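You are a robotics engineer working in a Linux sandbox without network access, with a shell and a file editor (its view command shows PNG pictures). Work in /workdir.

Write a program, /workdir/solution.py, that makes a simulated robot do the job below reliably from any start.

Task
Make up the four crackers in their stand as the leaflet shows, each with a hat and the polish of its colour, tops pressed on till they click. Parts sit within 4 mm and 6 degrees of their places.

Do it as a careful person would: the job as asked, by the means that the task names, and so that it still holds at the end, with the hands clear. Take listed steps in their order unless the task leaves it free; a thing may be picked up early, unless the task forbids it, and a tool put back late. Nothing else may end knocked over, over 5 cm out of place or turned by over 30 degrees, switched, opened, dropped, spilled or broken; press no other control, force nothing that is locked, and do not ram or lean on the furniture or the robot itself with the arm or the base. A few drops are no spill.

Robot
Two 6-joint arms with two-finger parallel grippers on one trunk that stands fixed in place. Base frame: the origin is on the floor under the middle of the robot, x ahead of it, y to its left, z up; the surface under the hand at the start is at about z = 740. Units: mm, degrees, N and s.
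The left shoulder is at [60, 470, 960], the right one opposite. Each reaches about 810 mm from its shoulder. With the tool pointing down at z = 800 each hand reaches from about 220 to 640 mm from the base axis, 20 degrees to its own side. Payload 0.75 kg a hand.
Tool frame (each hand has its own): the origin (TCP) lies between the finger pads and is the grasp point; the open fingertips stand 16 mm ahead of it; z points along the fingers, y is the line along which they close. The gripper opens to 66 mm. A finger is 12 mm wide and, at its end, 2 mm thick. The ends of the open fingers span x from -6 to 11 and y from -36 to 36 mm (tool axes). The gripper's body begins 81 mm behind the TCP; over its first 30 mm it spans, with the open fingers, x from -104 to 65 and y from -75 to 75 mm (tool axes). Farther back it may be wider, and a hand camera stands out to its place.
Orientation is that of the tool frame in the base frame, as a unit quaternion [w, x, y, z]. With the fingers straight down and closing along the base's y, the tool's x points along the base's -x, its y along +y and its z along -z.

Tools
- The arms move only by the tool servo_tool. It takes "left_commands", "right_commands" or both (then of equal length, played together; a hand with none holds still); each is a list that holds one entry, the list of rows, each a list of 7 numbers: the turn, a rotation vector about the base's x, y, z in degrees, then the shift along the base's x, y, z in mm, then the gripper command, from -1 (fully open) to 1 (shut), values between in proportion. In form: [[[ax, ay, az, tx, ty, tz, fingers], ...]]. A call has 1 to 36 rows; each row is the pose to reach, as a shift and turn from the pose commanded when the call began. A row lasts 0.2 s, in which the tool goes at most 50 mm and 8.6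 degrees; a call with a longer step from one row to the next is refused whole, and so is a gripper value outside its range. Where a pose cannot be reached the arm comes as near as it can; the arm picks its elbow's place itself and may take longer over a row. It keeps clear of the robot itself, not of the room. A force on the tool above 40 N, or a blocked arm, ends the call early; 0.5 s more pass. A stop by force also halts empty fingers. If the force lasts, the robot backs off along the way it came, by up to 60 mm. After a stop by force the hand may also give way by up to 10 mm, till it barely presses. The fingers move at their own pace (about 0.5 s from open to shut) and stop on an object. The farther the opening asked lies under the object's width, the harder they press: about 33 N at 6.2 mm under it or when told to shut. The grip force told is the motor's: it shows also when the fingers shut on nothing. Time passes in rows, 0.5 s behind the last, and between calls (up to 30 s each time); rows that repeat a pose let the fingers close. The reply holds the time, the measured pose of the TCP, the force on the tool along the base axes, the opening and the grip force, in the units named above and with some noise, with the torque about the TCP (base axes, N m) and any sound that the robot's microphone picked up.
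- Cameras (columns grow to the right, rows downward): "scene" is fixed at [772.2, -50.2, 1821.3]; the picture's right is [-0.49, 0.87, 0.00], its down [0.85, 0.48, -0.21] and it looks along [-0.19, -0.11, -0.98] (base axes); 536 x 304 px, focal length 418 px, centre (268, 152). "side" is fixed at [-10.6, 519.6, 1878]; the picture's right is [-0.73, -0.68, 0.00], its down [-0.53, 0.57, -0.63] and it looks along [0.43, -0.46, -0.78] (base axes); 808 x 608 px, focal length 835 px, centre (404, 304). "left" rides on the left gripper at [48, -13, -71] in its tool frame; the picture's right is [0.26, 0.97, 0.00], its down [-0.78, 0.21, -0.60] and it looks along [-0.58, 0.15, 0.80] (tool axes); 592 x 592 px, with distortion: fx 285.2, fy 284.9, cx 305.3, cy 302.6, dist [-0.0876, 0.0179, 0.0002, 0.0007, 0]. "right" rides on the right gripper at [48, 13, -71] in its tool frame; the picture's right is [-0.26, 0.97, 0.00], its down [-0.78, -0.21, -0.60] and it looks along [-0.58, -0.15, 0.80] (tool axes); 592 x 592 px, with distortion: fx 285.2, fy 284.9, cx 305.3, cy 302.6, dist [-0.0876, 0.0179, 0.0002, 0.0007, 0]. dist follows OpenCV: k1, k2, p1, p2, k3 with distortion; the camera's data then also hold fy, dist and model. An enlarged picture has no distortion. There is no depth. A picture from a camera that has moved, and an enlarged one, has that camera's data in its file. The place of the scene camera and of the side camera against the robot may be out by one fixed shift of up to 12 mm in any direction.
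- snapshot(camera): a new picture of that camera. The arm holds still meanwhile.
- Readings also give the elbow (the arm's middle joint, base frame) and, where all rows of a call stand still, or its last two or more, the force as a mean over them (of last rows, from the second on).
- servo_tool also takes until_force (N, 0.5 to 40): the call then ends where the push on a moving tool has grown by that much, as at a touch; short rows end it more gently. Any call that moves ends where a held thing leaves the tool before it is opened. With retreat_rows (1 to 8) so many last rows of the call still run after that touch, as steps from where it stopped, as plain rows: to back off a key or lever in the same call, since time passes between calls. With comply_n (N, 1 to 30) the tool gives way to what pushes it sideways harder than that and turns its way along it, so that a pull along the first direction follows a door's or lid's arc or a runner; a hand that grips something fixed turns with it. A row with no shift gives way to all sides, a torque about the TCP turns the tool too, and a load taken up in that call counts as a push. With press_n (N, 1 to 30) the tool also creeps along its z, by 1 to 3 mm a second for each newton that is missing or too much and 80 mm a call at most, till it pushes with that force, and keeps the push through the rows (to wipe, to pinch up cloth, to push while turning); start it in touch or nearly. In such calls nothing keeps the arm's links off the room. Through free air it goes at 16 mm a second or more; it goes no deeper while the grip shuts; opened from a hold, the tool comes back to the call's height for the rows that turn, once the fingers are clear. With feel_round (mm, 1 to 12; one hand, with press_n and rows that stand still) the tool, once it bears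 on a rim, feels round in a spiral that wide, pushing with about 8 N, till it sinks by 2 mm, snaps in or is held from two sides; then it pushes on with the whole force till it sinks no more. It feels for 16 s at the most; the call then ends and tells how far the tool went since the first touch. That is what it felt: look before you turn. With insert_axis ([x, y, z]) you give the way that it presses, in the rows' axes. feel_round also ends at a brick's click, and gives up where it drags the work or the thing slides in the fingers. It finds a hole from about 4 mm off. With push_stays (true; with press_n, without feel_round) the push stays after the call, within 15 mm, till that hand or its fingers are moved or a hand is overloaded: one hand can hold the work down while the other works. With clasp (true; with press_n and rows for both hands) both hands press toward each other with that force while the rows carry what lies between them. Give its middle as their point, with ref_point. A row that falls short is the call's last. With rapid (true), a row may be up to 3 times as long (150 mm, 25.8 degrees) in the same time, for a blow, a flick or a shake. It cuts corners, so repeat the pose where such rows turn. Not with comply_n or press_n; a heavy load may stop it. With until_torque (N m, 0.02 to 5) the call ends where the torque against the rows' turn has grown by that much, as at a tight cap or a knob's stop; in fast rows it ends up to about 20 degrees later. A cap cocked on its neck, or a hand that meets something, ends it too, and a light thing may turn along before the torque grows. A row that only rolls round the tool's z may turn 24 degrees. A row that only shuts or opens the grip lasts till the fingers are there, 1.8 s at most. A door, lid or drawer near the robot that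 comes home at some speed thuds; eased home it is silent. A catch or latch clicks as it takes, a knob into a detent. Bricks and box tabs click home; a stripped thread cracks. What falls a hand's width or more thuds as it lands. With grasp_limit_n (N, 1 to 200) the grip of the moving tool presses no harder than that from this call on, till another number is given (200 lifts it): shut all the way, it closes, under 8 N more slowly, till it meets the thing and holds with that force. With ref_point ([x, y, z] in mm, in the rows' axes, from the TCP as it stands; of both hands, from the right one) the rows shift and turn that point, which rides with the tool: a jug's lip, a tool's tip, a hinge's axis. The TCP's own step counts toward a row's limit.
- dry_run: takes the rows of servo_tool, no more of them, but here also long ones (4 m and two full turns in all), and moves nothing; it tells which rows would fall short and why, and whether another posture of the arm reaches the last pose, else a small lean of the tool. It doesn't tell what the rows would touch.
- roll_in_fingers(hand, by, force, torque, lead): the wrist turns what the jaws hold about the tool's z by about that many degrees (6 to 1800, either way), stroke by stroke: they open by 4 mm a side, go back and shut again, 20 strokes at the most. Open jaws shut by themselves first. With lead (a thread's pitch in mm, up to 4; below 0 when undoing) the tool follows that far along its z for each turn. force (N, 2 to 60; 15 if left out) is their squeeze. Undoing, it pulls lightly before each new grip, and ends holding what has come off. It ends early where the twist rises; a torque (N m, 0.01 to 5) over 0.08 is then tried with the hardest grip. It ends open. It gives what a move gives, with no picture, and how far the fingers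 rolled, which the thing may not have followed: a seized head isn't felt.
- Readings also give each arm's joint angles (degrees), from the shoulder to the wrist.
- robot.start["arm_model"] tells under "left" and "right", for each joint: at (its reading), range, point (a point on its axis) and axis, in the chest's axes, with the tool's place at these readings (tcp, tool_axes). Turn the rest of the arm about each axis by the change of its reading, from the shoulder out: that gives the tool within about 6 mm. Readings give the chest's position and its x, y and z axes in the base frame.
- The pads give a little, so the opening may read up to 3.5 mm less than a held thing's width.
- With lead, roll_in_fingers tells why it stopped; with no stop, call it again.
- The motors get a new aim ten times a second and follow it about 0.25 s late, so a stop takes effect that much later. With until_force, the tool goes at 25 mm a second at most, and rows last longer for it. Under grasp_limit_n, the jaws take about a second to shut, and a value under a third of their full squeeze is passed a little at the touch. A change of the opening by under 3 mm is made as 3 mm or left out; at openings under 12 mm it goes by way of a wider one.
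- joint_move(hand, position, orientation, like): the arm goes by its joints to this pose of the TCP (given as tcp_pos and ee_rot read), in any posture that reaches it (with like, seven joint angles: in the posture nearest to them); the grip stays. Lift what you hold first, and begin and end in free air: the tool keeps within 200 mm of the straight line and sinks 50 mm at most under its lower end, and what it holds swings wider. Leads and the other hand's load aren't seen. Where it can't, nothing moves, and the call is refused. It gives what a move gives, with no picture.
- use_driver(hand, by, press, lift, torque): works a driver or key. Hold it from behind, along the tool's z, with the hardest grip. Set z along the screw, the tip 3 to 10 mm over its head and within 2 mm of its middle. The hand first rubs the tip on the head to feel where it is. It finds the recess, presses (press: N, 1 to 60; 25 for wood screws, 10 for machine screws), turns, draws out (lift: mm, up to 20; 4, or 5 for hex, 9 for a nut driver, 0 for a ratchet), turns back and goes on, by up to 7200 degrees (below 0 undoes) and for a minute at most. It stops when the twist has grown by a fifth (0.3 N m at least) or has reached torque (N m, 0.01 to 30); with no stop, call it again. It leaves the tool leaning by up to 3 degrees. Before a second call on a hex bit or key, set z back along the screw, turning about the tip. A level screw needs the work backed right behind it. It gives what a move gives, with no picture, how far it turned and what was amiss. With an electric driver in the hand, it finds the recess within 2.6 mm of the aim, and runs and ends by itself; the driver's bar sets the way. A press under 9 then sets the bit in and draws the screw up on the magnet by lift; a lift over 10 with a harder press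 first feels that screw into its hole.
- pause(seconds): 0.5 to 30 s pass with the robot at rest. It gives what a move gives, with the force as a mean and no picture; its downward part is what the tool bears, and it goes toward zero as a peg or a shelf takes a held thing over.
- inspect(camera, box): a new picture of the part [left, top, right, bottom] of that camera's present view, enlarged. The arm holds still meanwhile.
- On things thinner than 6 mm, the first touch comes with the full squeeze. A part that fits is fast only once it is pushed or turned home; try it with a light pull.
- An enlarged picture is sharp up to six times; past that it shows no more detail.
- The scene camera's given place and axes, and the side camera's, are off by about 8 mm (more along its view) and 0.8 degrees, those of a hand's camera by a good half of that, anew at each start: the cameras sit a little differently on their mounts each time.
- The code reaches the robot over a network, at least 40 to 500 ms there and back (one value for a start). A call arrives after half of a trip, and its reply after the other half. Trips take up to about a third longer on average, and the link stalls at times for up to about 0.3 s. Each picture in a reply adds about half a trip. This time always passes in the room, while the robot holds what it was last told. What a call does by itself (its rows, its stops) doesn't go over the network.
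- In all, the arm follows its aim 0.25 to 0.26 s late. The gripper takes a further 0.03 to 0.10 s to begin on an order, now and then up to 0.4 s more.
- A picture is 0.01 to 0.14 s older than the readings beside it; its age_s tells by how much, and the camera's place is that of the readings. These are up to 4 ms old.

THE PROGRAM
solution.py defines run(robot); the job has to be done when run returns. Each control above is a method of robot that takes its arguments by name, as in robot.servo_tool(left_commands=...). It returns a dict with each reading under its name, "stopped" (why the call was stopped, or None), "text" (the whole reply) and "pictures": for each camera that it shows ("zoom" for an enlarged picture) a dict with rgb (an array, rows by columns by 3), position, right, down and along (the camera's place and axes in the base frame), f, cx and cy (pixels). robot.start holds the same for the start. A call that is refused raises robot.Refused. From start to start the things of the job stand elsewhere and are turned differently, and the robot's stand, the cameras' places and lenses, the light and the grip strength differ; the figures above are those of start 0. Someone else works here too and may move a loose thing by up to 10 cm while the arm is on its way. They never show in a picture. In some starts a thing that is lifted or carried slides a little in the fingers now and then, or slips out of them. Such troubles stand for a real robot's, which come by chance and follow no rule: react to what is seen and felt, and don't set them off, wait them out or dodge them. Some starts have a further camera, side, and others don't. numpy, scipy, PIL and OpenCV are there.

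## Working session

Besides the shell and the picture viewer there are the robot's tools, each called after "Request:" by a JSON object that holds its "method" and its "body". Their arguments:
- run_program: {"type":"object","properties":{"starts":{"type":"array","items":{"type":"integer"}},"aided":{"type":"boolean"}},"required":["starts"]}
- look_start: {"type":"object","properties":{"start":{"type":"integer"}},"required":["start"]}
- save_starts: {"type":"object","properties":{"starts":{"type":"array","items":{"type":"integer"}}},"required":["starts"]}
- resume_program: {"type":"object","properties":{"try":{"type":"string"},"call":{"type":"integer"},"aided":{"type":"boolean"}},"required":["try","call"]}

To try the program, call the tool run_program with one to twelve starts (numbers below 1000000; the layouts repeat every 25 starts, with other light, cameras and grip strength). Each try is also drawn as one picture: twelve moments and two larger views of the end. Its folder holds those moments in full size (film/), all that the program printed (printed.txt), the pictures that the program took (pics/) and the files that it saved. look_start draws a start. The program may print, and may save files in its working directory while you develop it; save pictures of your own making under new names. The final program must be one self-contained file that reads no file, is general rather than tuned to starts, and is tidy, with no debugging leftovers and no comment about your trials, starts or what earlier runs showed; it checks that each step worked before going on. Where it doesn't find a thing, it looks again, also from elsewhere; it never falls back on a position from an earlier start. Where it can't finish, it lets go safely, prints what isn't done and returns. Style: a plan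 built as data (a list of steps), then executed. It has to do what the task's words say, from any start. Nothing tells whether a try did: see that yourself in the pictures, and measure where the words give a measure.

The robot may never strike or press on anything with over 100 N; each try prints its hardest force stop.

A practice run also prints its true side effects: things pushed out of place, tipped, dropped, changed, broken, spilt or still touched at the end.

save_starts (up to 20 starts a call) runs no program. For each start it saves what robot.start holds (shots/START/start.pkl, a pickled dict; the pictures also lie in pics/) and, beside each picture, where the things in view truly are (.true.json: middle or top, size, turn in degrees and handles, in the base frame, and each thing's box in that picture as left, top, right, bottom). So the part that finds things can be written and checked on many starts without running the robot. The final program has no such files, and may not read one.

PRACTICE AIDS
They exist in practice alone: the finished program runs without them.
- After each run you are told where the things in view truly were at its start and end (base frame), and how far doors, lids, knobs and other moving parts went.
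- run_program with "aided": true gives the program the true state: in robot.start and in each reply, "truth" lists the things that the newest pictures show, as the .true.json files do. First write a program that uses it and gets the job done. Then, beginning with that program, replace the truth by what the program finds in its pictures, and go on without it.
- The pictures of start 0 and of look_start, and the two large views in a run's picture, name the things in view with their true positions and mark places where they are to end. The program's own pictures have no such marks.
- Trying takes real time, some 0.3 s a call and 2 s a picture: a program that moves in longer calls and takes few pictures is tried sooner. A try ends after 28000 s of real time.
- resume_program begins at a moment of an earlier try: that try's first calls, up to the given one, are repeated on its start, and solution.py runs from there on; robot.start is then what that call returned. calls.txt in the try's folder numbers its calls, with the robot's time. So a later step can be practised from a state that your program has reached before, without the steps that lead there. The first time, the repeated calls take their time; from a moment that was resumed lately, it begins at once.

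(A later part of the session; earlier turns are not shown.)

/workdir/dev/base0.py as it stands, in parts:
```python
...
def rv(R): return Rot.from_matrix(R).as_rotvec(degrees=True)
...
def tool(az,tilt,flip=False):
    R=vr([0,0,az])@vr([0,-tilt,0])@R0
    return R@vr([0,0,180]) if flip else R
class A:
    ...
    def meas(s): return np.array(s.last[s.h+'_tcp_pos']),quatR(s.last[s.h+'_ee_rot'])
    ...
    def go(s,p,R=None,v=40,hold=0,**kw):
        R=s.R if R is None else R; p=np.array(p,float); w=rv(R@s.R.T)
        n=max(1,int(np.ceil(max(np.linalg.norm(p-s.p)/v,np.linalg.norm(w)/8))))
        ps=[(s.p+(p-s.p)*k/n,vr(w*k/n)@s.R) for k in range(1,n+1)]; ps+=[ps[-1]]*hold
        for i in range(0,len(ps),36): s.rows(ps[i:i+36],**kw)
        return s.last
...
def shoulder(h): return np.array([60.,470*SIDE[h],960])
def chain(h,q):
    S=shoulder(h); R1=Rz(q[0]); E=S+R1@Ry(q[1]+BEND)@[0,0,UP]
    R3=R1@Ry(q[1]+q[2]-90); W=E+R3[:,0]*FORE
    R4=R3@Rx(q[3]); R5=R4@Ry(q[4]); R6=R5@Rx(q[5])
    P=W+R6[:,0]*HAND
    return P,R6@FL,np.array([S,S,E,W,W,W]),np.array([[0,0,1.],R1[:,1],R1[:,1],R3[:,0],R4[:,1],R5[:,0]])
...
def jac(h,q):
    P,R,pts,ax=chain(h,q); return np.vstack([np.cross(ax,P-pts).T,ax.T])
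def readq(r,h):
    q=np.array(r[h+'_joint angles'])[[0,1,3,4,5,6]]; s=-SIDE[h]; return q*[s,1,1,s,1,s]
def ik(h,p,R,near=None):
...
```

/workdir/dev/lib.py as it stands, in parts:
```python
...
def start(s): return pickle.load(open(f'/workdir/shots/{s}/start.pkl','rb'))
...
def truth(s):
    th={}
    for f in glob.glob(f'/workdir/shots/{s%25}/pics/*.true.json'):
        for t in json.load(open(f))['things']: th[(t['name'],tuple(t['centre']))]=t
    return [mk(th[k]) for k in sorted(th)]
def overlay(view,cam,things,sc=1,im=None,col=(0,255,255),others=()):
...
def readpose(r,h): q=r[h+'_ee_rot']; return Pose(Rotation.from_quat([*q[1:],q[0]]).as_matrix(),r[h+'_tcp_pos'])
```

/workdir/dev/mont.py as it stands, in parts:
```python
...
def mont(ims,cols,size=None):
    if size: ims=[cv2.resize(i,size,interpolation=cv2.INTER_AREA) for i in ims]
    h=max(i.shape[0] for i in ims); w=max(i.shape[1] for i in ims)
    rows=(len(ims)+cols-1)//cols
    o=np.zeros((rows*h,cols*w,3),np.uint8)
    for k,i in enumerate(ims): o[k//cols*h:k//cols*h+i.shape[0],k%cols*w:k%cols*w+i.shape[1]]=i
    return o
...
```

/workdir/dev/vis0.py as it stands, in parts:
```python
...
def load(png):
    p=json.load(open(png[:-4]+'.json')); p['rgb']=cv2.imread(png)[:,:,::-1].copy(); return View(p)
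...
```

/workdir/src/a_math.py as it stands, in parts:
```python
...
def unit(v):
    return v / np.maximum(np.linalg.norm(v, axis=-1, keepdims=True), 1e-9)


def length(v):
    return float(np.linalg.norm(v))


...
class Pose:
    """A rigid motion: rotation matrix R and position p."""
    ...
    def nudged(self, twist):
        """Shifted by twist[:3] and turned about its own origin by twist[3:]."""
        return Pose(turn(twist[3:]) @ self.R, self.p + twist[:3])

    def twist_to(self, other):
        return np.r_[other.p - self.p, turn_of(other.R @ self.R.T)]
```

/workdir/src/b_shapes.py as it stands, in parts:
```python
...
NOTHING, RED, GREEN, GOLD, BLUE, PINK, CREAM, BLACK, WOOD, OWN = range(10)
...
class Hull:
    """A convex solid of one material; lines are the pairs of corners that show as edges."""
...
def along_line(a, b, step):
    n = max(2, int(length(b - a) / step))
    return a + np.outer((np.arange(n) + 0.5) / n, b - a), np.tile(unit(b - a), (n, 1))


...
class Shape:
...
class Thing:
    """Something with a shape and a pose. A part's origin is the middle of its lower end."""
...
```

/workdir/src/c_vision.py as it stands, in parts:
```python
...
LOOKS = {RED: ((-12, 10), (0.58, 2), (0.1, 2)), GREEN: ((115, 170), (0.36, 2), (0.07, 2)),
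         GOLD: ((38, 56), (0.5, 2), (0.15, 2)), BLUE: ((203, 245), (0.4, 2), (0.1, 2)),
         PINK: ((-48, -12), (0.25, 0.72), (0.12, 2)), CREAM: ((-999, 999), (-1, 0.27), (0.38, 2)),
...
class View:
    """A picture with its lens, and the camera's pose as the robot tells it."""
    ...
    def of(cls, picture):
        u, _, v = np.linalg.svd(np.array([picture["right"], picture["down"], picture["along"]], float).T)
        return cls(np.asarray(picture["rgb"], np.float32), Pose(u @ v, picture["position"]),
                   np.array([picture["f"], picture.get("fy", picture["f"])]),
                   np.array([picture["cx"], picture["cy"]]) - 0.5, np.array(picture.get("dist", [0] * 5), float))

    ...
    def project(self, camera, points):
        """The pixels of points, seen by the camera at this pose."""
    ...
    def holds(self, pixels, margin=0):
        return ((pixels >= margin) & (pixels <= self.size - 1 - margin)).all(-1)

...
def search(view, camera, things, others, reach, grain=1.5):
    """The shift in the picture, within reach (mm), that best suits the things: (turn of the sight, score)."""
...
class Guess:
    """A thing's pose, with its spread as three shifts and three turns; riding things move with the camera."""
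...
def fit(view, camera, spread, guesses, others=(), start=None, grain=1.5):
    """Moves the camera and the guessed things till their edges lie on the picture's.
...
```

View /workdir/dev/g1.png

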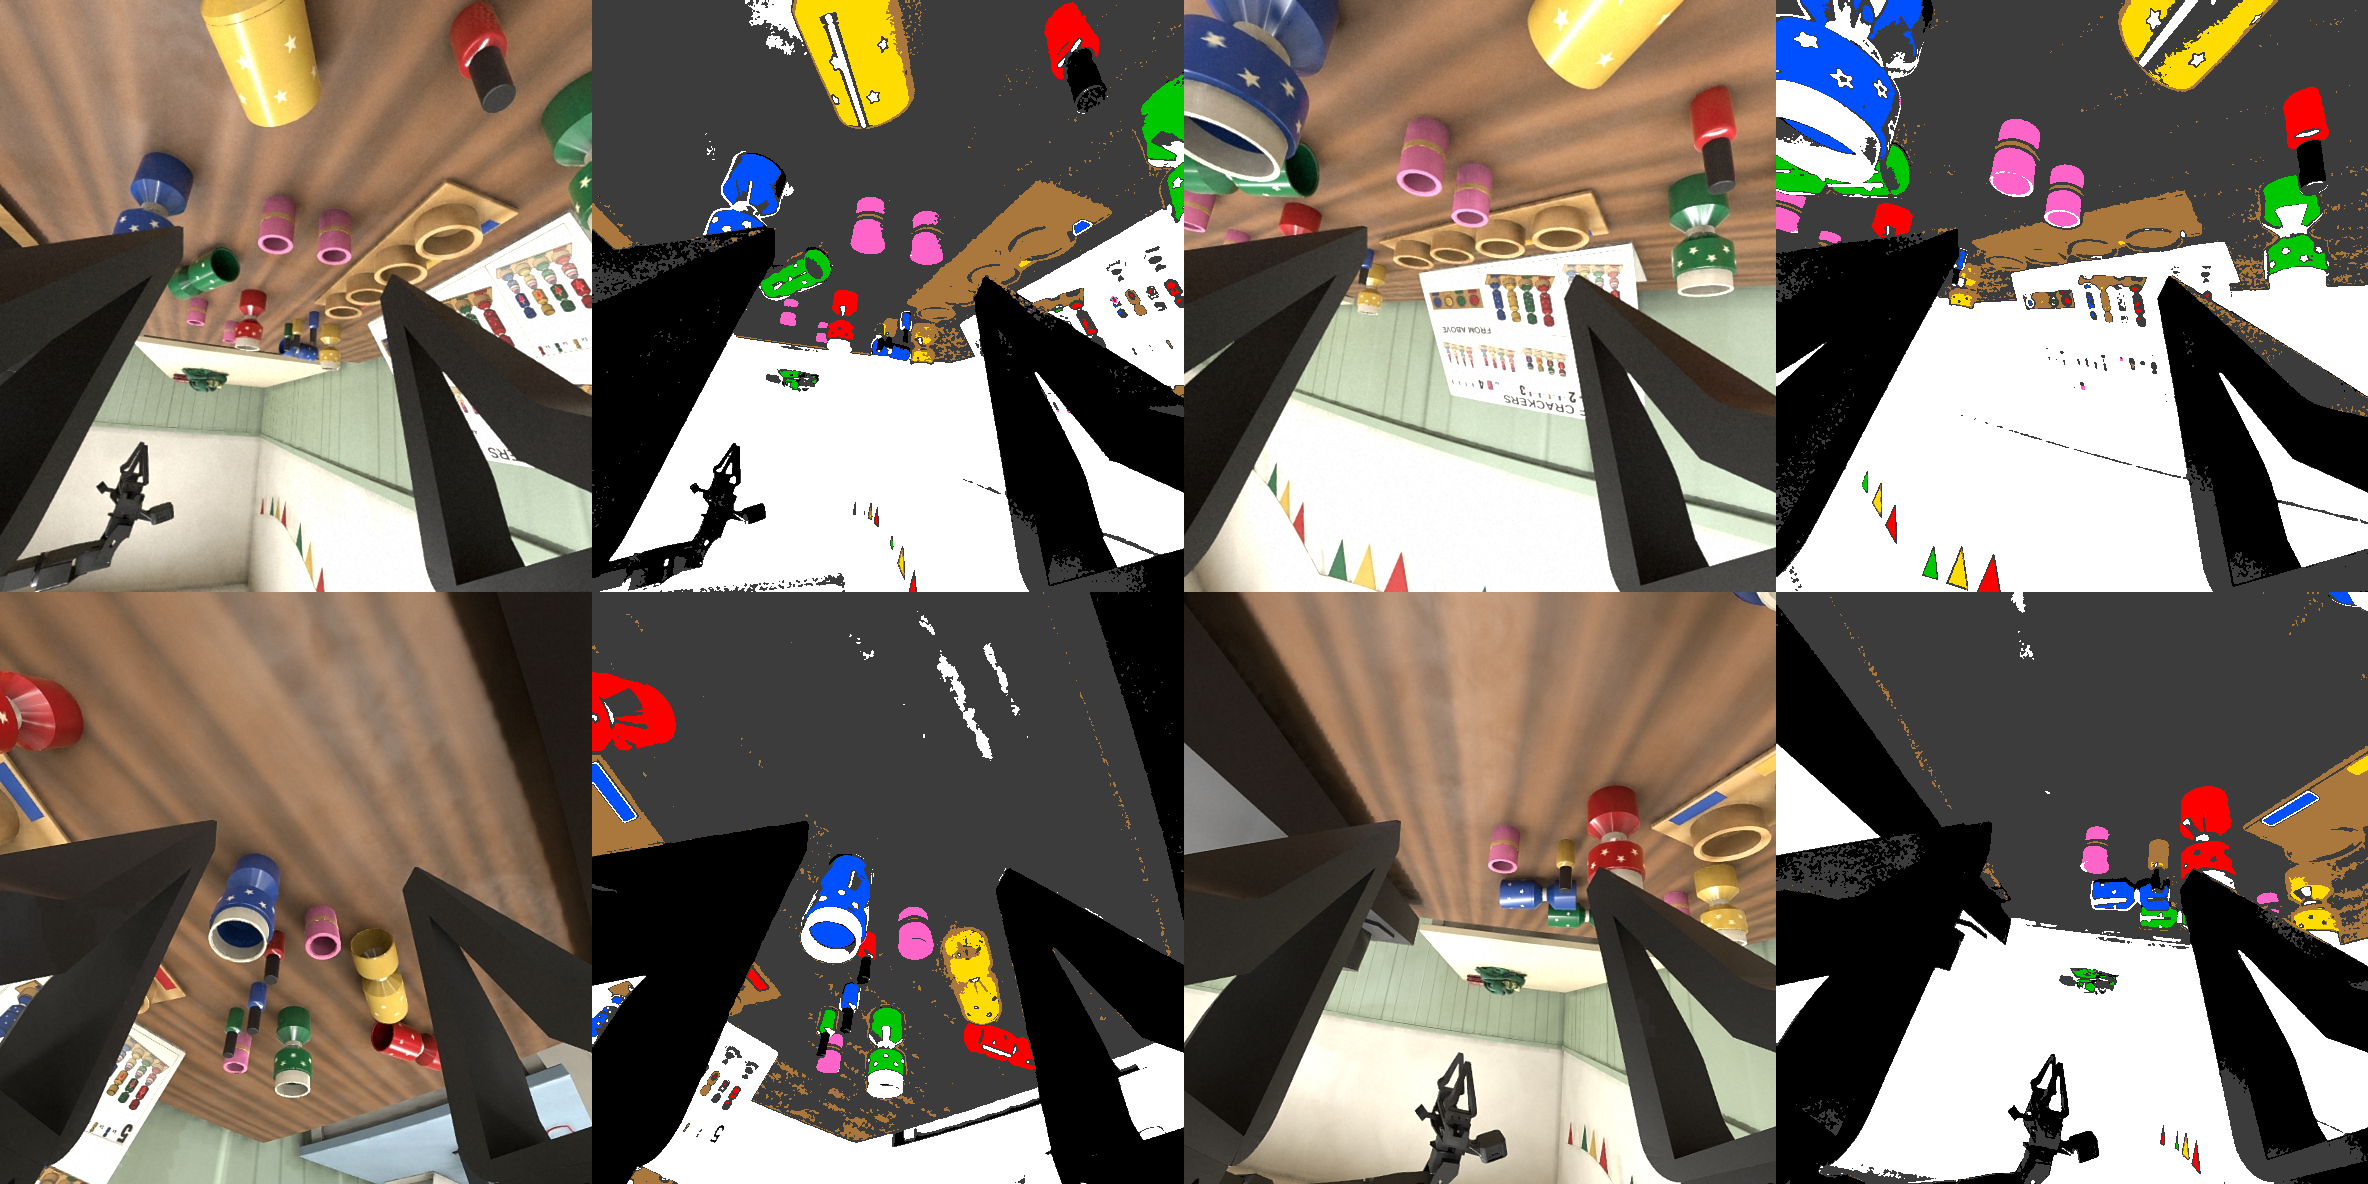

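```bash
cd /workdir; cat >> src/b_shapes.py <<'E'


# The corners of a finger in the tool's frame, with y counted from half the opening.
FINGER = np.array([(-2, 0.07, 16), (10, 0.17, 16), (7.74, 2.49, 16), (-21.63, 5.39, -40), (18.55, 24.09, -36),
                   (-28, 7, -58), (26, 7, -58), (22, 31, -53), (-20, 31, -53)])
FINGER_EDGES = ((0, 1), (0, 3), (2, 4))


def fingers(tool, opening):
    return Thing("fingers", BLACK, tool, Shape(*[Hull((FINGER + opening / 2 * Y) * [1, side, 1], BLACK)
                                                 for side in (1, -1)]))
E
cat >> src/c_vision.py <<'E'


def fit_mount(view, mount, opening):
    """The hand camera's true pose in the tool's frame, found from the edges of the empty fingers."""
    ends = [(FINGER[list(edge)] + opening / 2 * Y) * [1, side, 1] for side in (1, -1) for edge in FINGER_EDGES]
    points, tangents = map(np.vstack, zip(*[along_line(a + 0.1 * (b - a), b - 0.1 * (b - a), 1.4) for a, b in ends]))
    core = np.outer(np.sign(points[:, 1]), (opening / 2 + 9) * Y) - 20 * Z
    prior, camera, bright = np.array([3, 3, 3, 0.3, 0.3, 0.3]) ** -2.0, mount, view.image.max(2)
    for reach in (45, 35, 25, 18, 12, 8, 6, 4, 3, 3):
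        pixels = view.project(camera, points)
        along = unit(view.project(camera, points + 0.1 * tangents) - pixels)
        normals = np.c_[along[:, 1], -along[:, 0]]
        normals *= np.sign(((pixels - view.project(camera, core)) * normals).sum(1))[:, None]
        steps = np.arange(-reach - 3.0, reach + 4)
        line = (pixels[:, None] + normals[:, None] * steps[:, None]).astype(np.float32)
        profile = cv2.remap(bright, line, None, cv2.INTER_LINEAR, borderMode=cv2.BORDER_REPLICATE)
        rise = profile[:, 2:] - profile[:, :-2]
        before, here, behind = rise[:, 1:-3], rise[:, 2:-2], rise[:, 3:-1]
        offsets = steps[3:-3] + np.clip(0.5 * (behind - before) / np.maximum(2 * here - before - behind, 1e-3), -1, 1)
        sure = np.clip(here / 40, 0, 1) * (profile[:, :-6] < 75) * (here >= np.maximum(before, behind))
        sure *= np.exp(-(offsets / reach) ** 2) * view.holds(pixels, 4)[:, None]
        best = np.arange(len(points)), sure.argmax(1)
        offset = offsets[best]
        jacobian = np.stack([((view.project(camera.nudged(0.01 * e), points) - pixels) * normals).sum(1) / 0.01
                             for e in np.eye(6)], 1)
        weights = sure[best] / (1 + (offset / (0.35 * reach)) ** 2)
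        weighted = jacobian.T * weights
        camera = camera.nudged(np.linalg.solve(weighted @ jacobian + np.diag(prior),
                                               weighted @ offset + prior * camera.twist_to(mount)))
    return camera, float(np.mean((weights > 0.2) & (np.abs(offset) < 1)))
E
sed -i 's/GOLD: ((38, 56), (0.5, 2), (0.15, 2))/GOLD: ((36, 56), (0.5, 2), (0.15, 2))/' src/c_vision.py
cat > dev/kin1.py <<'E'
exec(open('/workdir/dev/lib.py').read())
out=[];ims=[]
for s in (0,11):
    log=pickle.load(open(f'/workdir/runs/007_start{s}/log.pkl','rb')); d=start(s); T=truth(s)
    M={}
    for h in('left','right'):
        v=View.of(d['pictures'][h]); told=readpose(d,h).inv@v.pose; m,qq=fit_mount(v,told,66); M[h]=(told,m); print(h,told.twist_to(m),qq)
    for h,tag,cp,cR,r in log[1:]:
        t0=time.time()
        v=View.of(r['pictures'][h]); told,m=M[h]; read=v.pose@told.inv; cam=read@m
        vis=[t for t in T if v.holds(v.project(cam,t.middle),0) and cam.inv(t.middle)[2]>30 and length(t.middle-cam.p)<600]
        vis.sort(key=lambda t:length(t.middle-cam.p))
        best=None
        F=fingers(read,66)
        R,sc=search(v,cam,vis[:8],[F],50,grain=3)
        c1=Pose(R.T@cam.R,cam.p)
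        for grain in (5,3,1.5):
            gs=[Guess(t,(.3,.3,.1,.05,.05,.4)) for t in vis]
            c1,cov=fit(v,cam,(20,20,20,4,4,4),gs,[fingers(c1@m.inv,66)],start=c1,grain=grain)
        tw=read.twist_to(c1@m.inv); q=np.average([g.quality for g in gs],weights=[g.seen+1e-6 for g in gs])
        print(s,h,len(vis),'%.2f %.2f'%(sc,q),tw,np.sqrt(np.diag(cov))[:4],'%.1fs'%(time.time()-t0))
        out.append((s,h,read,c1@m.inv,q,cov,Pose(cR,cp)))
        if len(out)%11==0: ims.append(overlay(v,c1,vis,others=[fingers(c1@m.inv,66)])[:400])
pickle.dump([(s,h,a.R,a.p,b.R,b.p,q,cov,c.R,c.p) for s,h,a,b,q,cov,c in out],open('/workdir/dev/kin.pkl','wb'))
cv2.imwrite('/workdir/dev/g1.png',mont(ims[:4],2))
E
python dev/kin1.py
```

```text
left [-0.4   5.62  8.21 -0.39  0.15  0.54] 0.9375
right [ 2.12 -0.95  3.48  0.09 -0.05  0.14] 0.9444444444444444
0 left 3 0.32 0.75 [ 2.39 -6.18  5.95  3.53 -2.96 -5.42] [0.74 0.97 0.73 0.14] 0.3s
0 left 8 0.23 0.71 [-6.1  -5.53 -5.93  3.83 -4.65 -4.46] [0.44 0.27 0.36 0.05] 0.7s
0 left 9 0.27 0.68 [-3.11 -8.88 -2.58  2.08 -5.31 -3.97] [0.36 0.29 0.31 0.05] 0.9s
0 left 7 0.30 0.73 [ 1.48 -7.97  0.13  2.28 -4.09 -4.61] [0.52 0.79 0.43 0.12] 0.6s
0 left 9 0.25 0.69 [-1.32 -9.25 -1.29  1.96 -5.   -3.96] [0.36 0.31 0.33 0.05] 0.9s
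0 left 4 0.35 0.78 [  0.07 -10.41   4.72   3.1   -3.18  -6.31] [0.48 0.65 0.53 0.13] 0.4s
0 left 11 0.28 0.66 [-4.46 -8.   -5.75  2.5  -5.4  -3.64] [0.35 0.25 0.25 0.05] 1.8s
0 left 9 0.22 0.66 [-11.5  -17.92   3.33   2.27  -4.05  -6.64] [0.29 0.29 0.18 0.04] 0.9s
0 left 10 0.26 0.68 [ 1.18 -8.79  1.06  2.4  -3.9  -4.54] [0.4  0.32 0.24 0.06] 0.7s
0 left 9 0.23 0.72 [-0.15 -5.99 -1.74  2.72 -4.49 -5.11] [0.48 0.34 0.3  0.04] 0.7s
0 left 11 0.29 0.69 [ -6.19 -11.61   0.69   1.02  -5.25  -4.83] [0.32 0.32 0.22 0.04] 1.6s
0 left 7 0.25 0.67 [ -7.31 -17.73   3.72   2.74  -4.29  -5.96] [0.38 0.59 0.45 0.07] 0.9s
0 left 13 0.38 0.75 [ -2.55 -10.95   3.12   1.29  -4.76  -4.09] [0.27 0.34 0.24 0.04] 1.4s
0 left 9 0.27 0.68 [-7.35 -7.33 -5.6   4.04 -4.95 -4.16] [0.39 0.25 0.26 0.05] 0.7s
0 left 5 0.26 0.71 [-5.15 -9.11  1.85  4.65 -3.78 -5.46] [0.45 0.4  0.43 0.07] 0.5s
0 left 9 0.21 0.71 [-0.82 -4.32 -2.05  3.05 -4.07 -5.42] [0.43 0.35 0.3  0.05] 0.7s
0 right 6 0.46 0.74 [-5.04 10.6   3.77 -0.05 -2.08  1.93] [0.29 0.38 0.42 0.03] 0.7s
0 right 15 0.45 0.69 [-1.16  5.65 -0.25 -0.16 -2.42  1.42] [0.26 0.37 0.29 0.04] 1.0s
0 right 9 0.41 0.77 [-1.14  3.44  0.05 -0.99 -2.35  1.03] [0.41 0.31 0.31 0.05] 0.9s
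0 right 5 0.52 0.82 [-1.55  6.87  2.87 -1.36 -2.16  1.54] [0.4  0.46 0.36 0.06] 0.5s
0 right 4 0.44 0.80 [-5.72  4.44  0.98 -0.46 -2.76  0.68] [0.39 0.45 0.32 0.07] 0.7s
0 right 6 0.42 0.73 [-7.18  9.06  3.84  0.16 -2.47  1.9 ] [0.29 0.39 0.43 0.05] 0.8s
0 right 8 0.39 0.71 [ 0.95  0.88 -1.06 -0.8  -2.15  1.28] [0.41 0.58 0.43 0.09] 0.5s
0 right 9 0.30 0.74 [-2.12  1.89 -1.41 -1.42 -2.19  0.88] [0.45 0.31 0.37 0.06] 1.1s
0 right 7 0.42 0.77 [-3.35  4.23 -1.3  -1.03 -2.45  0.94] [0.38 0.31 0.32 0.05] 1.2s
0 right 6 0.43 0.68 [-1.92  4.28 -0.33  0.62 -2.22  1.25] [0.5  0.51 0.44 0.1 ] 0.5s
0 right 9 0.35 0.72 [-2.64  5.93  1.68 -0.12 -2.43  1.3 ] [0.35 0.38 0.32 0.05] 0.9s
0 right 13 0.48 0.74 [-1.03  5.33 -0.45 -0.27 -2.37  0.89] [0.26 0.31 0.26 0.04] 0.9s
0 right 7 0.45 0.71 [ 1.46  2.05  2.5  -1.19 -1.81  1.54] [0.63 0.45 0.44 0.08] 0.5s
0 right 7 0.47 0.81 [ 0.19  4.77  2.6  -1.14 -2.04  1.58] [0.31 0.35 0.23 0.05] 0.8s
0 right 14 0.42 0.72 [-0.08  4.94 -1.11 -0.37 -2.47  1.22] [0.26 0.34 0.27 0.04] 0.9s
0 right 11 0.31 0.73 [-3.53  1.09 -2.27 -2.14 -1.59  1.  ] [0.32 0.22 0.15 0.03] 0.8s
left [-0.84 -2.12  4.99 -0.27  0.11  0.61] 0.9305555555555556
right [-2.32  2.49 -0.1  -0.11 -0.12 -0.15] 0.9861111111111112
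11 left 6 0.46 0.66 [-0.15 -0.08  1.48  0.34 -0.86 -1.16] [0.51 0.44 0.31 0.09] 0.4s
11 left 10 0.47 0.75 [-0.76 -2.05  0.6  -0.85 -0.23 -1.13] [0.4  0.38 0.38 0.05] 0.7s
11 left 6 0.37 0.64 [-0.47 -0.59  1.31  0.27 -0.9  -1.09] [0.36 0.34 0.19 0.07] 0.5s
11 left 11 0.44 0.78 [-1.32 -1.78  0.78 -0.34 -0.46 -1.14] [0.51 0.45 0.41 0.06] 0.7s
11 left 8 0.47 0.72 [-1.81 -2.15  0.37 -0.28 -0.09 -1.22] [0.71 0.36 0.36 0.07] 0.5s
11 left 6 0.43 0.70 [-3.82 -3.3   0.71  0.32  0.33 -1.54] [0.42 0.52 0.55 0.05] 0.7s
11 left 11 0.40 0.68 [-1.71 -1.05  0.55 -0.   -0.55 -1.33] [0.47 0.24 0.29 0.04] 1.1s
11 left 6 0.32 0.73 [-1.35  0.14  1.36 -0.49 -1.04 -0.67] [0.7  0.66 0.71 0.11] 0.4s
11 left 3 0.50 0.68 [ 0.49 -1.13  1.05 -0.33 -0.34 -1.18] [0.43 0.52 0.24 0.12] 0.3s
11 left 9 0.47 0.75 [-1.59 -1.61  0.95 -0.4  -0.62 -1.08] [0.35 0.31 0.32 0.06] 0.9s
11 left 8 0.43 0.77 [-2.12 -0.69  0.21 -0.27 -0.86 -0.95] [0.46 0.3  0.27 0.05] 0.6s
11 left 10 0.44 0.69 [-3.46 -2.96  1.26 -0.12 -0.27 -1.41] [0.31 0.4  0.35 0.04] 0.7s
11 left 10 0.46 0.74 [-2.17 -2.09 -0.45 -0.51 -0.02 -1.27] [0.37 0.29 0.3  0.04] 0.8s
11 left 12 0.45 0.66 [-1.38 -1.4   1.48 -0.09 -0.76 -1.04] [0.34 0.26 0.29 0.04] 0.8s
11 left 6 0.38 0.79 [-2.57 -2.04  0.86 -0.05 -0.24 -1.55] [0.72 0.83 0.63 0.13] 0.5s
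11 left 13 0.44 0.74 [-1.67 -1.8  -0.35 -0.39 -0.22 -1.3 ] [0.29 0.2  0.18 0.03] 1.1s
11 right 6 0.35 0.79 [ 1.31 -7.35 -1.75  0.03  1.97 -2.73] [0.24 0.28 0.18 0.04] 0.6s
11 right 11 0.39 0.73 [ 0.4  -1.92  0.97  1.01  2.61 -1.65] [0.42 0.29 0.28 0.05] 0.8s
11 right 7 0.40 0.68 [ 1.   -6.   -3.24 -0.6   1.89 -2.77] [0.35 0.68 0.7  0.11] 0.6s
11 right 6 0.43 0.70 [ 0.98 -5.34  1.25 -0.66  2.6  -2.15] [0.57 0.55 0.54 0.11] 0.4s
11 right 13 0.37 0.72 [ 3.71 -8.19 -1.68 -0.69  2.01 -2.27] [0.26 0.4  0.24 0.05] 1.7s
11 right 12 0.42 0.71 [ 0.54 -4.72  0.54 -0.1   2.5  -2.11] [0.4  0.43 0.5  0.06] 0.8s
11 right 13 0.45 0.67 [ 2.85 -7.93 -3.03 -0.32  2.12 -2.51] [0.28 0.39 0.41 0.05] 0.8s
11 right 10 0.32 0.70 [ 3.12 -6.5   1.5  -0.93  2.34 -1.76] [0.32 0.34 0.25 0.05] 0.8s
11 right 5 0.34 0.69 [ 1.07 -3.25  0.45  0.52  2.37 -2.21] [0.6  0.39 0.24 0.08] 0.4s
11 right 11 0.40 0.70 [ 2.65 -6.5  -0.65 -0.62  2.15 -2.1 ] [0.26 0.43 0.19 0.07] 1.0s
11 right 10 0.39 0.70 [ 4.73 -7.92 -1.25 -1.08  2.06 -2.35] [0.3  0.47 0.39 0.05] 0.9s
11 right 10 0.29 0.66 [ 4.58 -7.07  1.26 -0.92  1.99 -2.27] [0.76 0.45 0.35 0.06] 0.8s
11 right 4 0.43 0.73 [ 0.77 -5.06 -2.04  0.05  2.16 -2.8 ] [0.6  0.68 0.65 0.13] 0.4s
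11 right 10 0.25 0.74 [ 1.93 -3.2   0.43  0.12  2.97 -1.3 ] [0.42 0.37 0.42 0.05] 0.8s
11 right 10 0.33 0.72 [ 2.35 -4.55 -1.08 -0.01  2.98 -1.35] [0.56 0.52 0.52 0.06] 0.8s
11 right 10 0.38 0.72 [ 2.29 -5.99  1.54 -0.79  2.41 -1.73] [0.3  0.37 0.23 0.06] 1.8s
```

View /workdir/dev/g1.png

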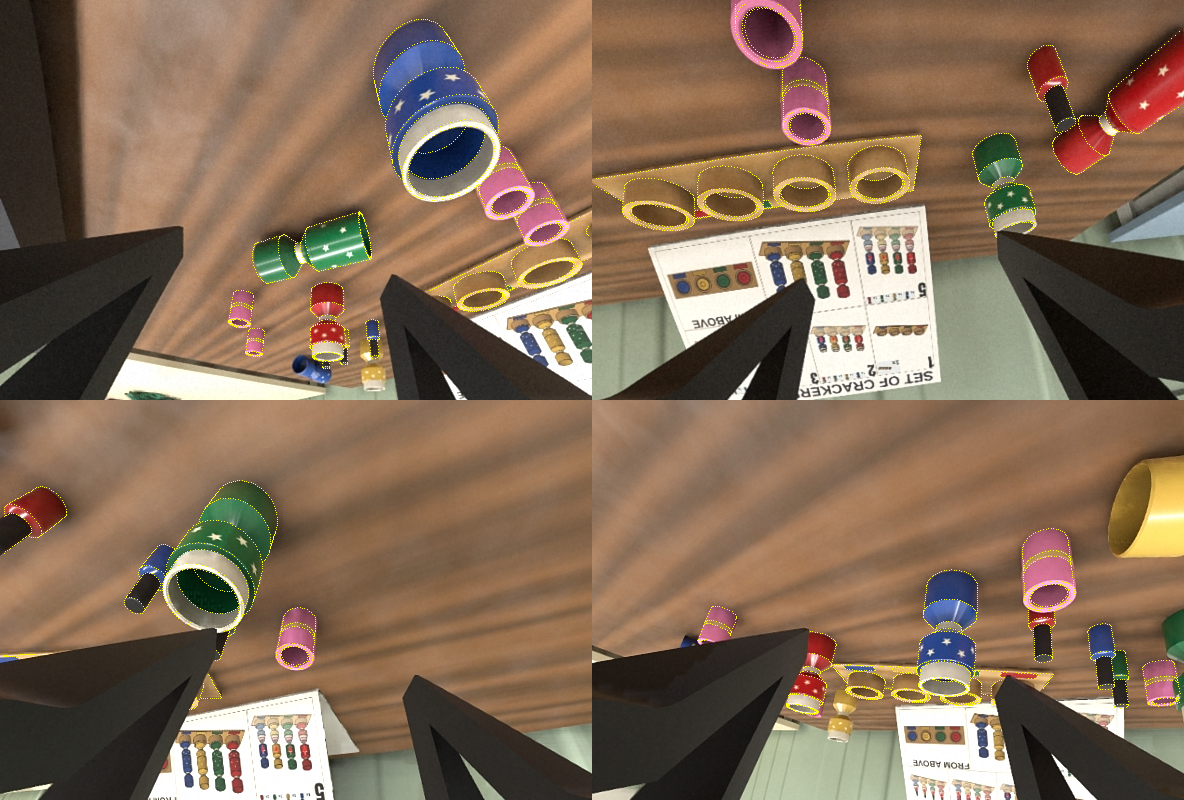

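```bash
cd /workdir; cat > dev/kin2.py <<'E'
exec(open('/workdir/dev/lib.py').read())
import base0 as b0
np.set_printoptions(precision=2,suppress=True,linewidth=200)
D=pickle.load(open('/workdir/dev/kin.pkl','rb'))
for s in (0,11):
  for h in('left','right'):
    rows=[d for d in D if d[0]==s and d[1]==h]
    Q=[];DQ=[];CQ=[];A=[];y=[]
    for _,_,aR,ap,bR,bp,q,cov,cR,cp in rows:
        qa=b0.ik(h,ap,aR); qb=b0.ik(h,bp,bR,qa); qc=b0.ik(h,cp,cR,qa); Q.append(qa); DQ.append(qb-qa); CQ.append(qc-qa)
    Q,DQ,CQ=map(np.array,(Q,DQ,CQ))
    print(s,h,'mean',DQ.mean(0),'std',DQ.std(0))
    if h=='left' and s==0:
        for a,b,c in zip(Q,DQ,CQ): print(a.round(0),b,c)
    def feats(q,cq,R,p,kind):
        J=b0.jac(h,q); J=np.vstack([np.radians(J[:3]),J[3:]]); F=[]
        P,_,pts,ax=b0.chain(h,q)
        if 'j' in kind: F.append(J)
        if 't' in kind: F.append(np.block([[R,0*R],[0*R,R]]))
        if 'g' in kind:
            masses=[(pts[2]+pts[1])/2,(pts[2]+pts[3])/2,P-R[:,2]*120]; mm=[1.2,1.0,0.8]
            tq=[sum(m*9.8e-3*np.cross(c-pts[j],-Z)@ax[j] for k,(c,m) in enumerate(zip(masses,mm)) if k>=min(j-1,2)) for j in range(6)]
            F.append((J*tq)[:,1:5])
        if 'b' in kind: F.append(J*np.sign(cq))
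        if 's' in kind: F.append(J*np.sin(np.radians(q))); F.append(J*np.cos(np.radians(q)))
        if 'l' in kind: F.append(J*(q-Q.mean(0))/57.3)
        if 'B' in kind:
            F.append(np.vstack([np.c_[np.eye(3),np.radians(np.cross(np.eye(3),p-b0.shoulder(h)).T)],np.c_[np.zeros((3,3)),np.eye(3)]]))
        return np.hstack(F)
    for kind in('j','t','jt','jg','jb','jl','jB','jtg','jtb','jtl','jtB','jtgB','jtgbB'):
        A=np.vstack([feats(q,cq,d[2],d[3],kind) for q,cq,d in zip(Q,CQ,rows)]); y=np.concatenate([Pose(d[2],d[3]).twist_to(Pose(d[4],d[5])) for d in rows])
        w=np.tile([2,2,2,8,8,8],len(rows)); x=np.linalg.solve((A.T*w**2)@A+np.eye(A.shape[1])*.05,A.T@(w**2*y)); r=(y-A@x).reshape(-1,6)
        print('  ',kind.ljust(6),np.sqrt((r**2).mean(0)),x if kind in('jt','jg','jtg') else '')
E
python dev/kin2.py
```

```text
0 left mean [-2.54  0.06  0.05  5.32 -1.59  0.67] std [0.2  0.41 0.54 0.77 0.58 0.81]
[-32.  10.  97.  12.  69. -78.] [-2.59 -0.25 -0.09  4.73 -0.51  1.33] [ 0.26  1.78 -1.22 -0.26 -0.16 -0.04]
[-28.  21.  97. -38.  46.  72.] [-2.48 -0.36  0.7   5.1  -2.52  1.12] [-0.51  0.55  0.3   0.73 -2.22 -0.45]
[-49.  28.  73. -14.  61.  33.] [-2.46  0.34 -0.27  5.13 -1.73  0.95] [-0.76  0.19  0.32  1.68 -1.5  -1.33]
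[-46.  25.  77.   3.  77. -56.] [-2.35  0.37 -0.29  4.64 -1.3   1.19] [ 0.09 -1.07 -0.4   0.06  0.59 -0.21]
[-51.  33.  63.  -5.  73.  17.] [-2.4   0.46 -0.46  4.94 -1.5   1.13] [-0.7   1.04 -1.04  1.3  -0.72 -0.82]
[-34.  10. 111.  17.  46. -49.] [-2.64 -0.31  0.35  5.03 -1.09  0.86] [-0.08 -0.77  0.12  0.9  -0.5  -1.11]
[-43.  33.  70. -26.  61.  58.] [-2.48  0.16 -0.02  5.19 -2.06  1.  ] [-0.72  0.04  0.38  0.99 -1.95 -0.28]
[-48.  17. 110.  30.  16. -38.] [-2.61  0.16 -0.    6.77 -1.18 -0.74] [-0.63 -0.96 -0.01  5.2  -0.01 -5.77]
[-43.  32.  65.   8.  86.  80.] [-2.41  0.14  0.08  4.58 -1.56  1.27] [-0.35 -0.16  1.23  0.94 -2.52 -0.49]
[-38.   7. 106. -12.  56.  41.] [-2.76  0.09  0.    5.12 -1.77  0.62] [-0.78 -1.18  0.81  1.4  -2.07 -1.83]
[-63.  28.  81.  -2.  47.   3.] [-2.39  0.71 -0.91  5.05 -1.19  0.91] [-0.3   1.16 -1.44  1.8  -0.21 -1.65]
[-47.  12. 109.  28.  30. -45.] [-3.07  0.35  0.    6.93 -0.94 -1.3 ] [-0.14 -0.87 -0.27  1.58  0.29 -2.01]
[-62.  37.  55.  13.  78. -54.] [-2.23  0.53 -0.61  4.59 -1.29  1.42] [-0.04  0.96 -1.23 -0.15  0.94 -0.19]
[-31.  30.  84. -42.  41.  66.] [-2.35 -0.33  0.68  5.25 -2.46  1.29] [-0.33 -1.98  0.73  0.63 -2.27 -0.4 ]
[-18.  11. 113. -16.  25.  22.] [-2.65 -0.95  1.43  6.9  -2.62 -0.72] [-0.77 -0.8   0.12  3.55 -1.58 -3.89]
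[-32.   7. 112. -15.  54.  53.] [-2.79 -0.15  0.23  5.19 -1.77  0.45] [-1.36 -1.08  0.15  1.38 -2.23 -1.49]
   j      [1.64 1.51 1.12 0.28 0.36 0.23] 
   t      [5.19 5.12 3.97 2.13 2.34 1.35] 
   jt     [1.49 1.21 0.93 0.18 0.27 0.17] [-2.37  0.23  0.26  4.53 -1.97  0.74 -0.92  0.33 -2.65 -0.47 -0.04  0.74]
   jg     [1.26 1.35 1.05 0.31 0.34 0.23] [-2.38 -1.01  4.07  4.74 -1.62  1.31  0.13 -1.07  0.99 -0.52]
   jb     [1.67 1.57 1.07 0.26 0.35 0.22] 
   jl     [1.15 1.39 1.01 0.32 0.32 0.24] 
   jB     [0.6  0.48 0.75 0.1  0.15 0.1 ] 
   jtg    [1.21 1.08 0.99 0.2  0.24 0.12] [-2.37 -0.59  3.54  4.51 -1.67  0.73 -0.8   0.26 -2.1  -0.48 -0.08  0.73  0.11 -0.92  0.88 -0.99]
   jtb    [1.38 1.18 1.   0.17 0.27 0.19] 
   jtl    [1.   1.19 0.92 0.22 0.21 0.12] 
   jtB    [0.41 0.49 0.72 0.09 0.15 0.09] 
   jtgB   [0.48 0.46 0.69 0.1  0.12 0.09] 
   jtgbB  [0.43 0.43 0.64 0.1  0.12 0.1 ] 
0 right mean [ 1.28 -0.56  0.98 -2.18 -1.82  0.61] std [0.21 0.39 0.89 0.46 0.73 0.61]
   j      [1.09 1.63 1.32 0.23 0.29 0.21] 
   t      [3.12 2.52 1.93 1.31 1.06 0.57] 
   jt     [0.97 1.35 0.85 0.29 0.22 0.19] [ 1.1  -0.12  0.5  -1.9  -1.59  0.13  0.31  0.67 -2.06  0.19 -0.25  0.13]
   jg     [1.05 1.57 0.87 0.26 0.31 0.21] [ 1.18 -0.73 -0.62 -2.04 -1.62  0.42  0.03  0.36  0.28 -0.36]
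   jb     [1.06 1.62 1.28 0.25 0.29 0.2 ] 
   jl     [1.06 1.48 0.86 0.27 0.31 0.19] 
   jB     [0.71 0.79 0.62 0.2  0.18 0.13] 
   jtg    [0.96 1.36 0.76 0.29 0.22 0.17] [ 1.1  -0.35  0.3  -1.91 -1.54  0.13  0.08  0.7  -1.73  0.18 -0.28  0.13  0.02  0.06  0.46 -0.14]
   jtb    [1.01 1.32 0.76 0.29 0.21 0.16] 
   jtl    [0.98 1.29 0.74 0.3  0.21 0.16] 
   jtB    [0.66 0.64 0.61 0.2  0.16 0.12] 
   jtgB   [0.67 0.64 0.61 0.17 0.15 0.13] 
   jtgbB  [0.65 0.65 0.59 0.17 0.15 0.12] 
11 left mean [-0.28 -0.47  0.62 -0.01 -0.75  0.99] std [0.15 0.19 0.37 0.24 0.26 0.22]
   j      [0.78 1.08 0.61 0.15 0.14 0.07] 
   t      [1.46 1.24 0.57 0.42 0.42 0.27] 
   jt     [0.71 0.98 0.53 0.11 0.12 0.07] [-0.17 -0.35  0.62  0.04 -0.92  0.51 -0.25 -0.8  -0.93  0.02  0.11  0.51]
   jg     [0.68 1.04 0.46 0.17 0.12 0.09] [-0.25 -0.63  0.32  0.06 -0.76  0.96  0.02  0.07  0.5  -0.42]
   jb     [0.68 1.   0.61 0.14 0.13 0.09] 
   jl     [0.78 0.69 0.42 0.18 0.11 0.1 ] 
   jB     [0.67 0.51 0.29 0.14 0.1  0.08] 
   jtg    [0.61 0.94 0.41 0.13 0.11 0.08] [-0.17 -0.56  0.19  0.01 -0.93  0.52 -0.27 -0.71 -0.87 -0.01  0.13  0.52  0.02  0.13  0.09 -0.51]
   jtb    [0.63 0.93 0.49 0.12 0.12 0.07] 
   jtl    [0.62 0.63 0.37 0.14 0.11 0.1 ] 
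   jtB    [0.49 0.36 0.24 0.08 0.1  0.07] 
   jtgB   [0.47 0.38 0.22 0.08 0.1  0.07] 
   jtgbB  [0.38 0.34 0.23 0.07 0.11 0.07] 
11 right mean [-1.27  0.85 -1.33  1.37  2.53  0.4 ] std [0.24 0.36 0.7  0.29 0.51 0.48]
   j      [1.27 1.84 1.28 0.18 0.23 0.16] 
   t      [3.06 3.31 1.63 1.1  1.37 0.41] 
   jt     [1.13 1.68 1.35 0.19 0.21 0.15] [-1.21  0.76 -1.03  1.25  2.21  0.26  0.67  0.46 -1.06 -0.06  0.11  0.26]
   jg     [1.17 1.82 0.7  0.2  0.22 0.18] [-1.17  1.13 -0.55  1.31  2.3   0.52 -0.07 -0.14  0.19  0.14]
   jb     [1.31 1.67 1.12 0.19 0.21 0.18] 
   jl     [1.35 1.36 0.63 0.17 0.19 0.22] 
   jB     [0.53 0.49 0.58 0.12 0.15 0.07] 
   jtg    [1.09 1.66 0.74 0.23 0.18 0.09] [-1.2   1.59 -0.94  1.28  2.11  0.26  0.47  0.26 -2.49 -0.06  0.05  0.26 -0.09 -0.03 -0.71 -0.55]
   jtb    [1.2  1.56 1.24 0.19 0.19 0.15] 
   jtl    [1.27 1.17 0.73 0.2  0.16 0.15] 
   jtB    [0.44 0.41 0.59 0.12 0.13 0.07] 
   jtgB   [0.49 0.38 0.59 0.11 0.12 0.07] 
   jtgbB  [0.49 0.33 0.58 0.1  0.11 0.08] 
```

```bash
cd /workdir
sed -n '/^def run/,$p' runs/006_start0/solution.py; python - <<'E'
import pickle
l=pickle.load(open('/workdir/runs/006_start0/log.pkl','rb')); print(len(l)); print(l[5])
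E
```

```text
def run(robot):
    log=[]
    def rec(a,qc,tag):
        r={k:v for k,v in a.last.items() if k not in('pictures','truth')}; log.append((a.h,tag,np.array(qc),r))
    for h,p0,R in (('right',[620,-250,960.],tool(20,45)),('left',[420,330,950.],tool(-30,10))):
        a=A(robot,h); a.go(p0,R); q0=ik(h,p0,R); rec(a,q0,'start')
        for j,amp in enumerate([1.2,3,2.5,4,3,4]):
            for k in [.33,.66,1,.75,.5,.25,0,-.33,-.66,-1,-.75,-.5,-.25,0,.33,0]:
                q=q0.copy(); q[j]+=k*amp; a.rows([fk(h,q)]); rec(a,q,j)
        a.go(np.array(p0)+[-100,-SIDE[h]*-100,80])
    pickle.dump(log,open('log.pkl','wb'))
194
('right', 0, array([22.4924902 , 24.66449457, 86.06164816, -3.25000111, 24.32408405,
        4.30047393]), {'stopped': None, 'text': "clock: 7.9\nleft_tcp_pos: [345.7, 75.8, 1035.1]\nleft_ee_rot: [-0.005, 0.001, 1.0, 0.004]\nleft_force: [0.7, -0.4, 0.4]\nleft_moment: [0.04, -0.01, 0.01]\nleft_opening: 66.0\nleft_finger_force: 0.0\nleft_joint angles: [54.0, 27.6, 0.0, 55.4, 0.2, 97.8, 53.9]\nleft_elbow: [173.0, 314.8, 1198.0]\nright_tcp_pos: [615.4, -243.5, 958.2]\nright_ee_rot: [0.375, -0.169, 0.908, 0.071]\nright_force: [-1.0, 0.1, 1.4]\nright_moment: [-0.04, 0.13, 0.01]\nright_opening: 66.0\nright_finger_force: 0.0\nright_joint angles: [22.4, 24.6, 0.0, 86.5, -2.1, 24.1, 2.8]\nright_elbow: [225.0, -401.9, 1207.9]\nright joints allow a turn about the tool's z of: [170.0, -180.0]\nchest position: [0.1, -0.1, 960.0]\nchest axes: [[1.0, 0.0, 0.0], [0.0, 1.0, 0.0], [0.0, 0.0, 1.0]]", 'clock': 7.9, 'left_tcp_pos': [345.7, 75.8, 1035.1], 'left_ee_rot': [-0.005, 0.001, 1.0, 0.004], 'left_force': [0.7, -0.4, 0.4], 'left_moment': [0.04, -0.01, 0.01], 'left_opening': 66.0, 'left_finger_force': 0.0, 'left_joint angles': [54.0, 27.6, 0.0, 55.4, 0.2, 97.8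, 53.9], 'left_elbow': [173.0, 314.8, 1198.0], 'right_tcp_pos': [615.4, -243.5, 958.2], 'right_ee_rot': [0.375, -0.169, 0.908, 0.071], 'right_force': [-1.0, 0.1, 1.4], 'right_moment': [-0.04, 0.13, 0.01], 'right_opening': 66.0, 'right_finger_force': 0.0, 'right_joint angles': [22.4, 24.6, 0.0, 86.5, -2.1, 24.1, 2.8], 'right_elbow': [225.0, -401.9, 1207.9], "right joints allow a turn about the tool's z of": [170.0, -180.0], 'chest position': [0.1, -0.1, 960.0], 'chest axes': [[1.0, 0.0, 0.0], [0.0, 1.0, 0.0], [0.0, 0.0, 1.0]]})
```

```bash
cd /workdir; cat > dev/hy.py <<'E'
exec(open('/workdir/dev/lib.py').read())
import base0 as b0
np.set_printoptions(precision=2,suppress=True,linewidth=200)
for s in(0,3):
  l=pickle.load(open(f'/workdir/runs/006_start{s}/log.pkl','rb'))
  for h in('right','left'):
    C=[];Tq=[];tg=[]
    for hh,tag,qc,r in l:
        if hh!=h: continue
        q=b0.readq(r,h); J=b0.jac(h,q); J[:3]/=1000; C.append(qc-q); Tq.append(J.T@np.r_[r[h+'_force'],r[h+'_moment']]); tg.append(tag)
    C,Tq=np.array(C),np.array(Tq)
    print(s,h)
    for j in range(6):
        k,b=np.polyfit(C[:,j],Tq[:,j],1); m=[t==j for t in tg]
        print('  j',j,'slope Nm/deg %.3f'%k,'zero at %.2f'%(-b/k),'res %.3f'%np.std(Tq[:,j]-k*C[:,j]-b),'c-r',C[m,j].min().round(2),C[m,j].max().round(2),'tau',Tq[m,j].min().round(2),Tq[m,j].max().round(2))
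    if s==0 and h=='right':
        for j in(1,2): m=[t==j for t in tg]; print(C[m,j]); print(Tq[m,j])
E
python dev/hy.py
```

```text
0 right
  j 0 slope Nm/deg -0.186 zero at 0.09 res 0.317 c-r -0.1 0.39 tau -0.62 0.55
  j 1 slope Nm/deg -0.311 zero at -0.29 res 0.391 c-r -2.04 0.36 tau -0.53 1.05
  j 2 slope Nm/deg -1.584 zero at -0.15 res 0.548 c-r -0.96 0.51 tau -1.07 1.45
  j 3 slope Nm/deg -0.010 zero at -0.95 res 0.049 c-r -1.95 -0.35 tau -0.07 0.07
  j 4 slope Nm/deg -0.594 zero at 0.30 res 0.293 c-r -0.37 1.01 tau -0.46 0.52
  j 5 slope Nm/deg -0.002 zero at 2.04 res 0.025 c-r 0.5 1.6 tau -0.06 0.03
[ 0.05  0.14  0.36 -0.39 -1.14 -1.89 -2.04 -2.03 -1.92 -2.04 -1.29 -0.54 -0.09 -0.14 -0.25 -1.34]
[-0.53 -0.31 -0.46  0.35  0.53  0.61  0.95 -0.02  1.05  0.78 -0.27  0.84  0.19 -0.13 -0.46  0.13]
[ 0.19  0.51  0.26 -0.36 -0.69 -0.41 -0.64 -0.96 -0.59 -0.64 -0.01  0.21  0.34  0.46  0.09 -0.44]
[-0.06 -1.01 -0.67  1.45  1.15  0.84  0.48  0.53  0.4   1.14 -1.07 -0.96 -0.91 -0.86 -0.82  1.02]
0 left
  j 0 slope Nm/deg -0.236 zero at -0.79 res 0.199 c-r -1.19 -0.49 tau -0.19 0.37
  j 1 slope Nm/deg -0.174 zero at 0.33 res 0.339 c-r -1.22 1.28 tau -0.76 0.36
  j 2 slope Nm/deg -2.298 zero at 0.40 res 0.514 c-r -0.19 1.11 tau -1.08 1.48
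  j 3 slope Nm/deg -0.057 zero at 1.45 res 0.092 c-r 1.11 1.99 tau -0.26 0.23
  j 4 slope Nm/deg -0.065 zero at -2.65 res 0.367 c-r -1.89 -0.61 tau -0.55 0.67
  j 5 slope Nm/deg -0.024 zero at -1.58 res 0.025 c-r -2.26 -0.82 tau -0.04 0.03
3 right
  j 0 slope Nm/deg -0.317 zero at 0.37 res 0.272 c-r -0.01 0.49 tau -0.32 0.41
  j 1 slope Nm/deg -0.601 zero at -0.47 res 0.417 c-r -2.42 0.34 tau -0.86 1.96
  j 2 slope Nm/deg -1.685 zero at -0.22 res 0.560 c-r -0.96 0.21 tau -1.51 1.5
  j 3 slope Nm/deg -0.006 zero at -0.95 res 0.044 c-r -2.07 -0.91 tau -0.08 0.07
  j 4 slope Nm/deg -0.705 zero at 0.41 res 0.272 c-r -0.36 0.82 tau -0.4 0.38
  j 5 slope Nm/deg -0.002 zero at -2.29 res 0.028 c-r 0.7 2.2 tau -0.05 0.03
3 left
  j 0 slope Nm/deg -0.272 zero at -0.80 res 0.208 c-r -0.79 -0.29 tau -0.53 0.2
  j 1 slope Nm/deg -0.387 zero at 0.24 res 0.299 c-r -1.42 0.98 tau -0.57 0.73
  j 2 slope Nm/deg -0.999 zero at 1.05 res 0.498 c-r 0.31 1.49 tau -1.16 1.09
  j 3 slope Nm/deg -0.100 zero at 1.53 res 0.096 c-r 0.95 2.25 tau -0.14 0.14
  j 4 slope Nm/deg -0.431 zero at -2.04 res 0.257 c-r -2.39 -1.39 tau -0.49 0.3
  j 5 slope Nm/deg 0.001 zero at -2.59 res 0.021 c-r -2.16 -1.02 tau -0.03 0.04
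```

```bash
cd /workdir; cp dev/base0.py solution.py; cat >> solution.py <<'E'
def run(robot):
    log=[]; h='left'
    a=A(robot,h); R=tool(-5,45); a.g=1
    def rec(tag):
        r=a.last; p,Rm=a.meas(); q=readq(r,h); qc=ik(h,a.p,a.R)
        print(tag,'t',r['clock'],'cmdz %.1f'%a.p[2],'p',p,'rot',rv(Rm@R.T),'F',r[h+'_force'],r.get(h+'_mean force'),'c-r',qc-q,r['stopped'])
    a.go([450,400,1000],R); a.go([660,410,830],R); rec('above')
    a.go([660,410,790],R,hold=3); rec('near')
    for z in list(range(780,660,-10)):
        a.go([660,410,z],R,hold=3); rec('down')
        if a.last[h+'_force'][2]>28: break
    for z in range(z+15,800,15):
        a.go([660,410,z],R,hold=3); rec('up')
    a.go([660,410,820],R); a.go([660,410,790],R,hold=3); rec('near')
    a.go([660,410,690],R,v=5,until_force=4); rec('until'); print(a.last['text'])
    a.go(a.p,R,hold=3); rec('hold')
    a.go(a.p,R,hold=20,press_n=20,insert_axis=[0,0,-1]); rec('press'); print(a.last['text'])
    a.go(a.p,R,hold=3); rec('hold')
    a.go(a.p+[0,0,40],R,hold=3); rec('lift')
    a.go(a.p+[0,0,40],R,hold=3); rec('lift')
    print(robot.dry_run(left_commands=[[[0,0,0,400,0,0,1]]])['text'])
    print(robot.dry_run(left_commands=[[[0,0,0,0,0,0,1]]])['text'])
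E
```

```text
(no output)
```

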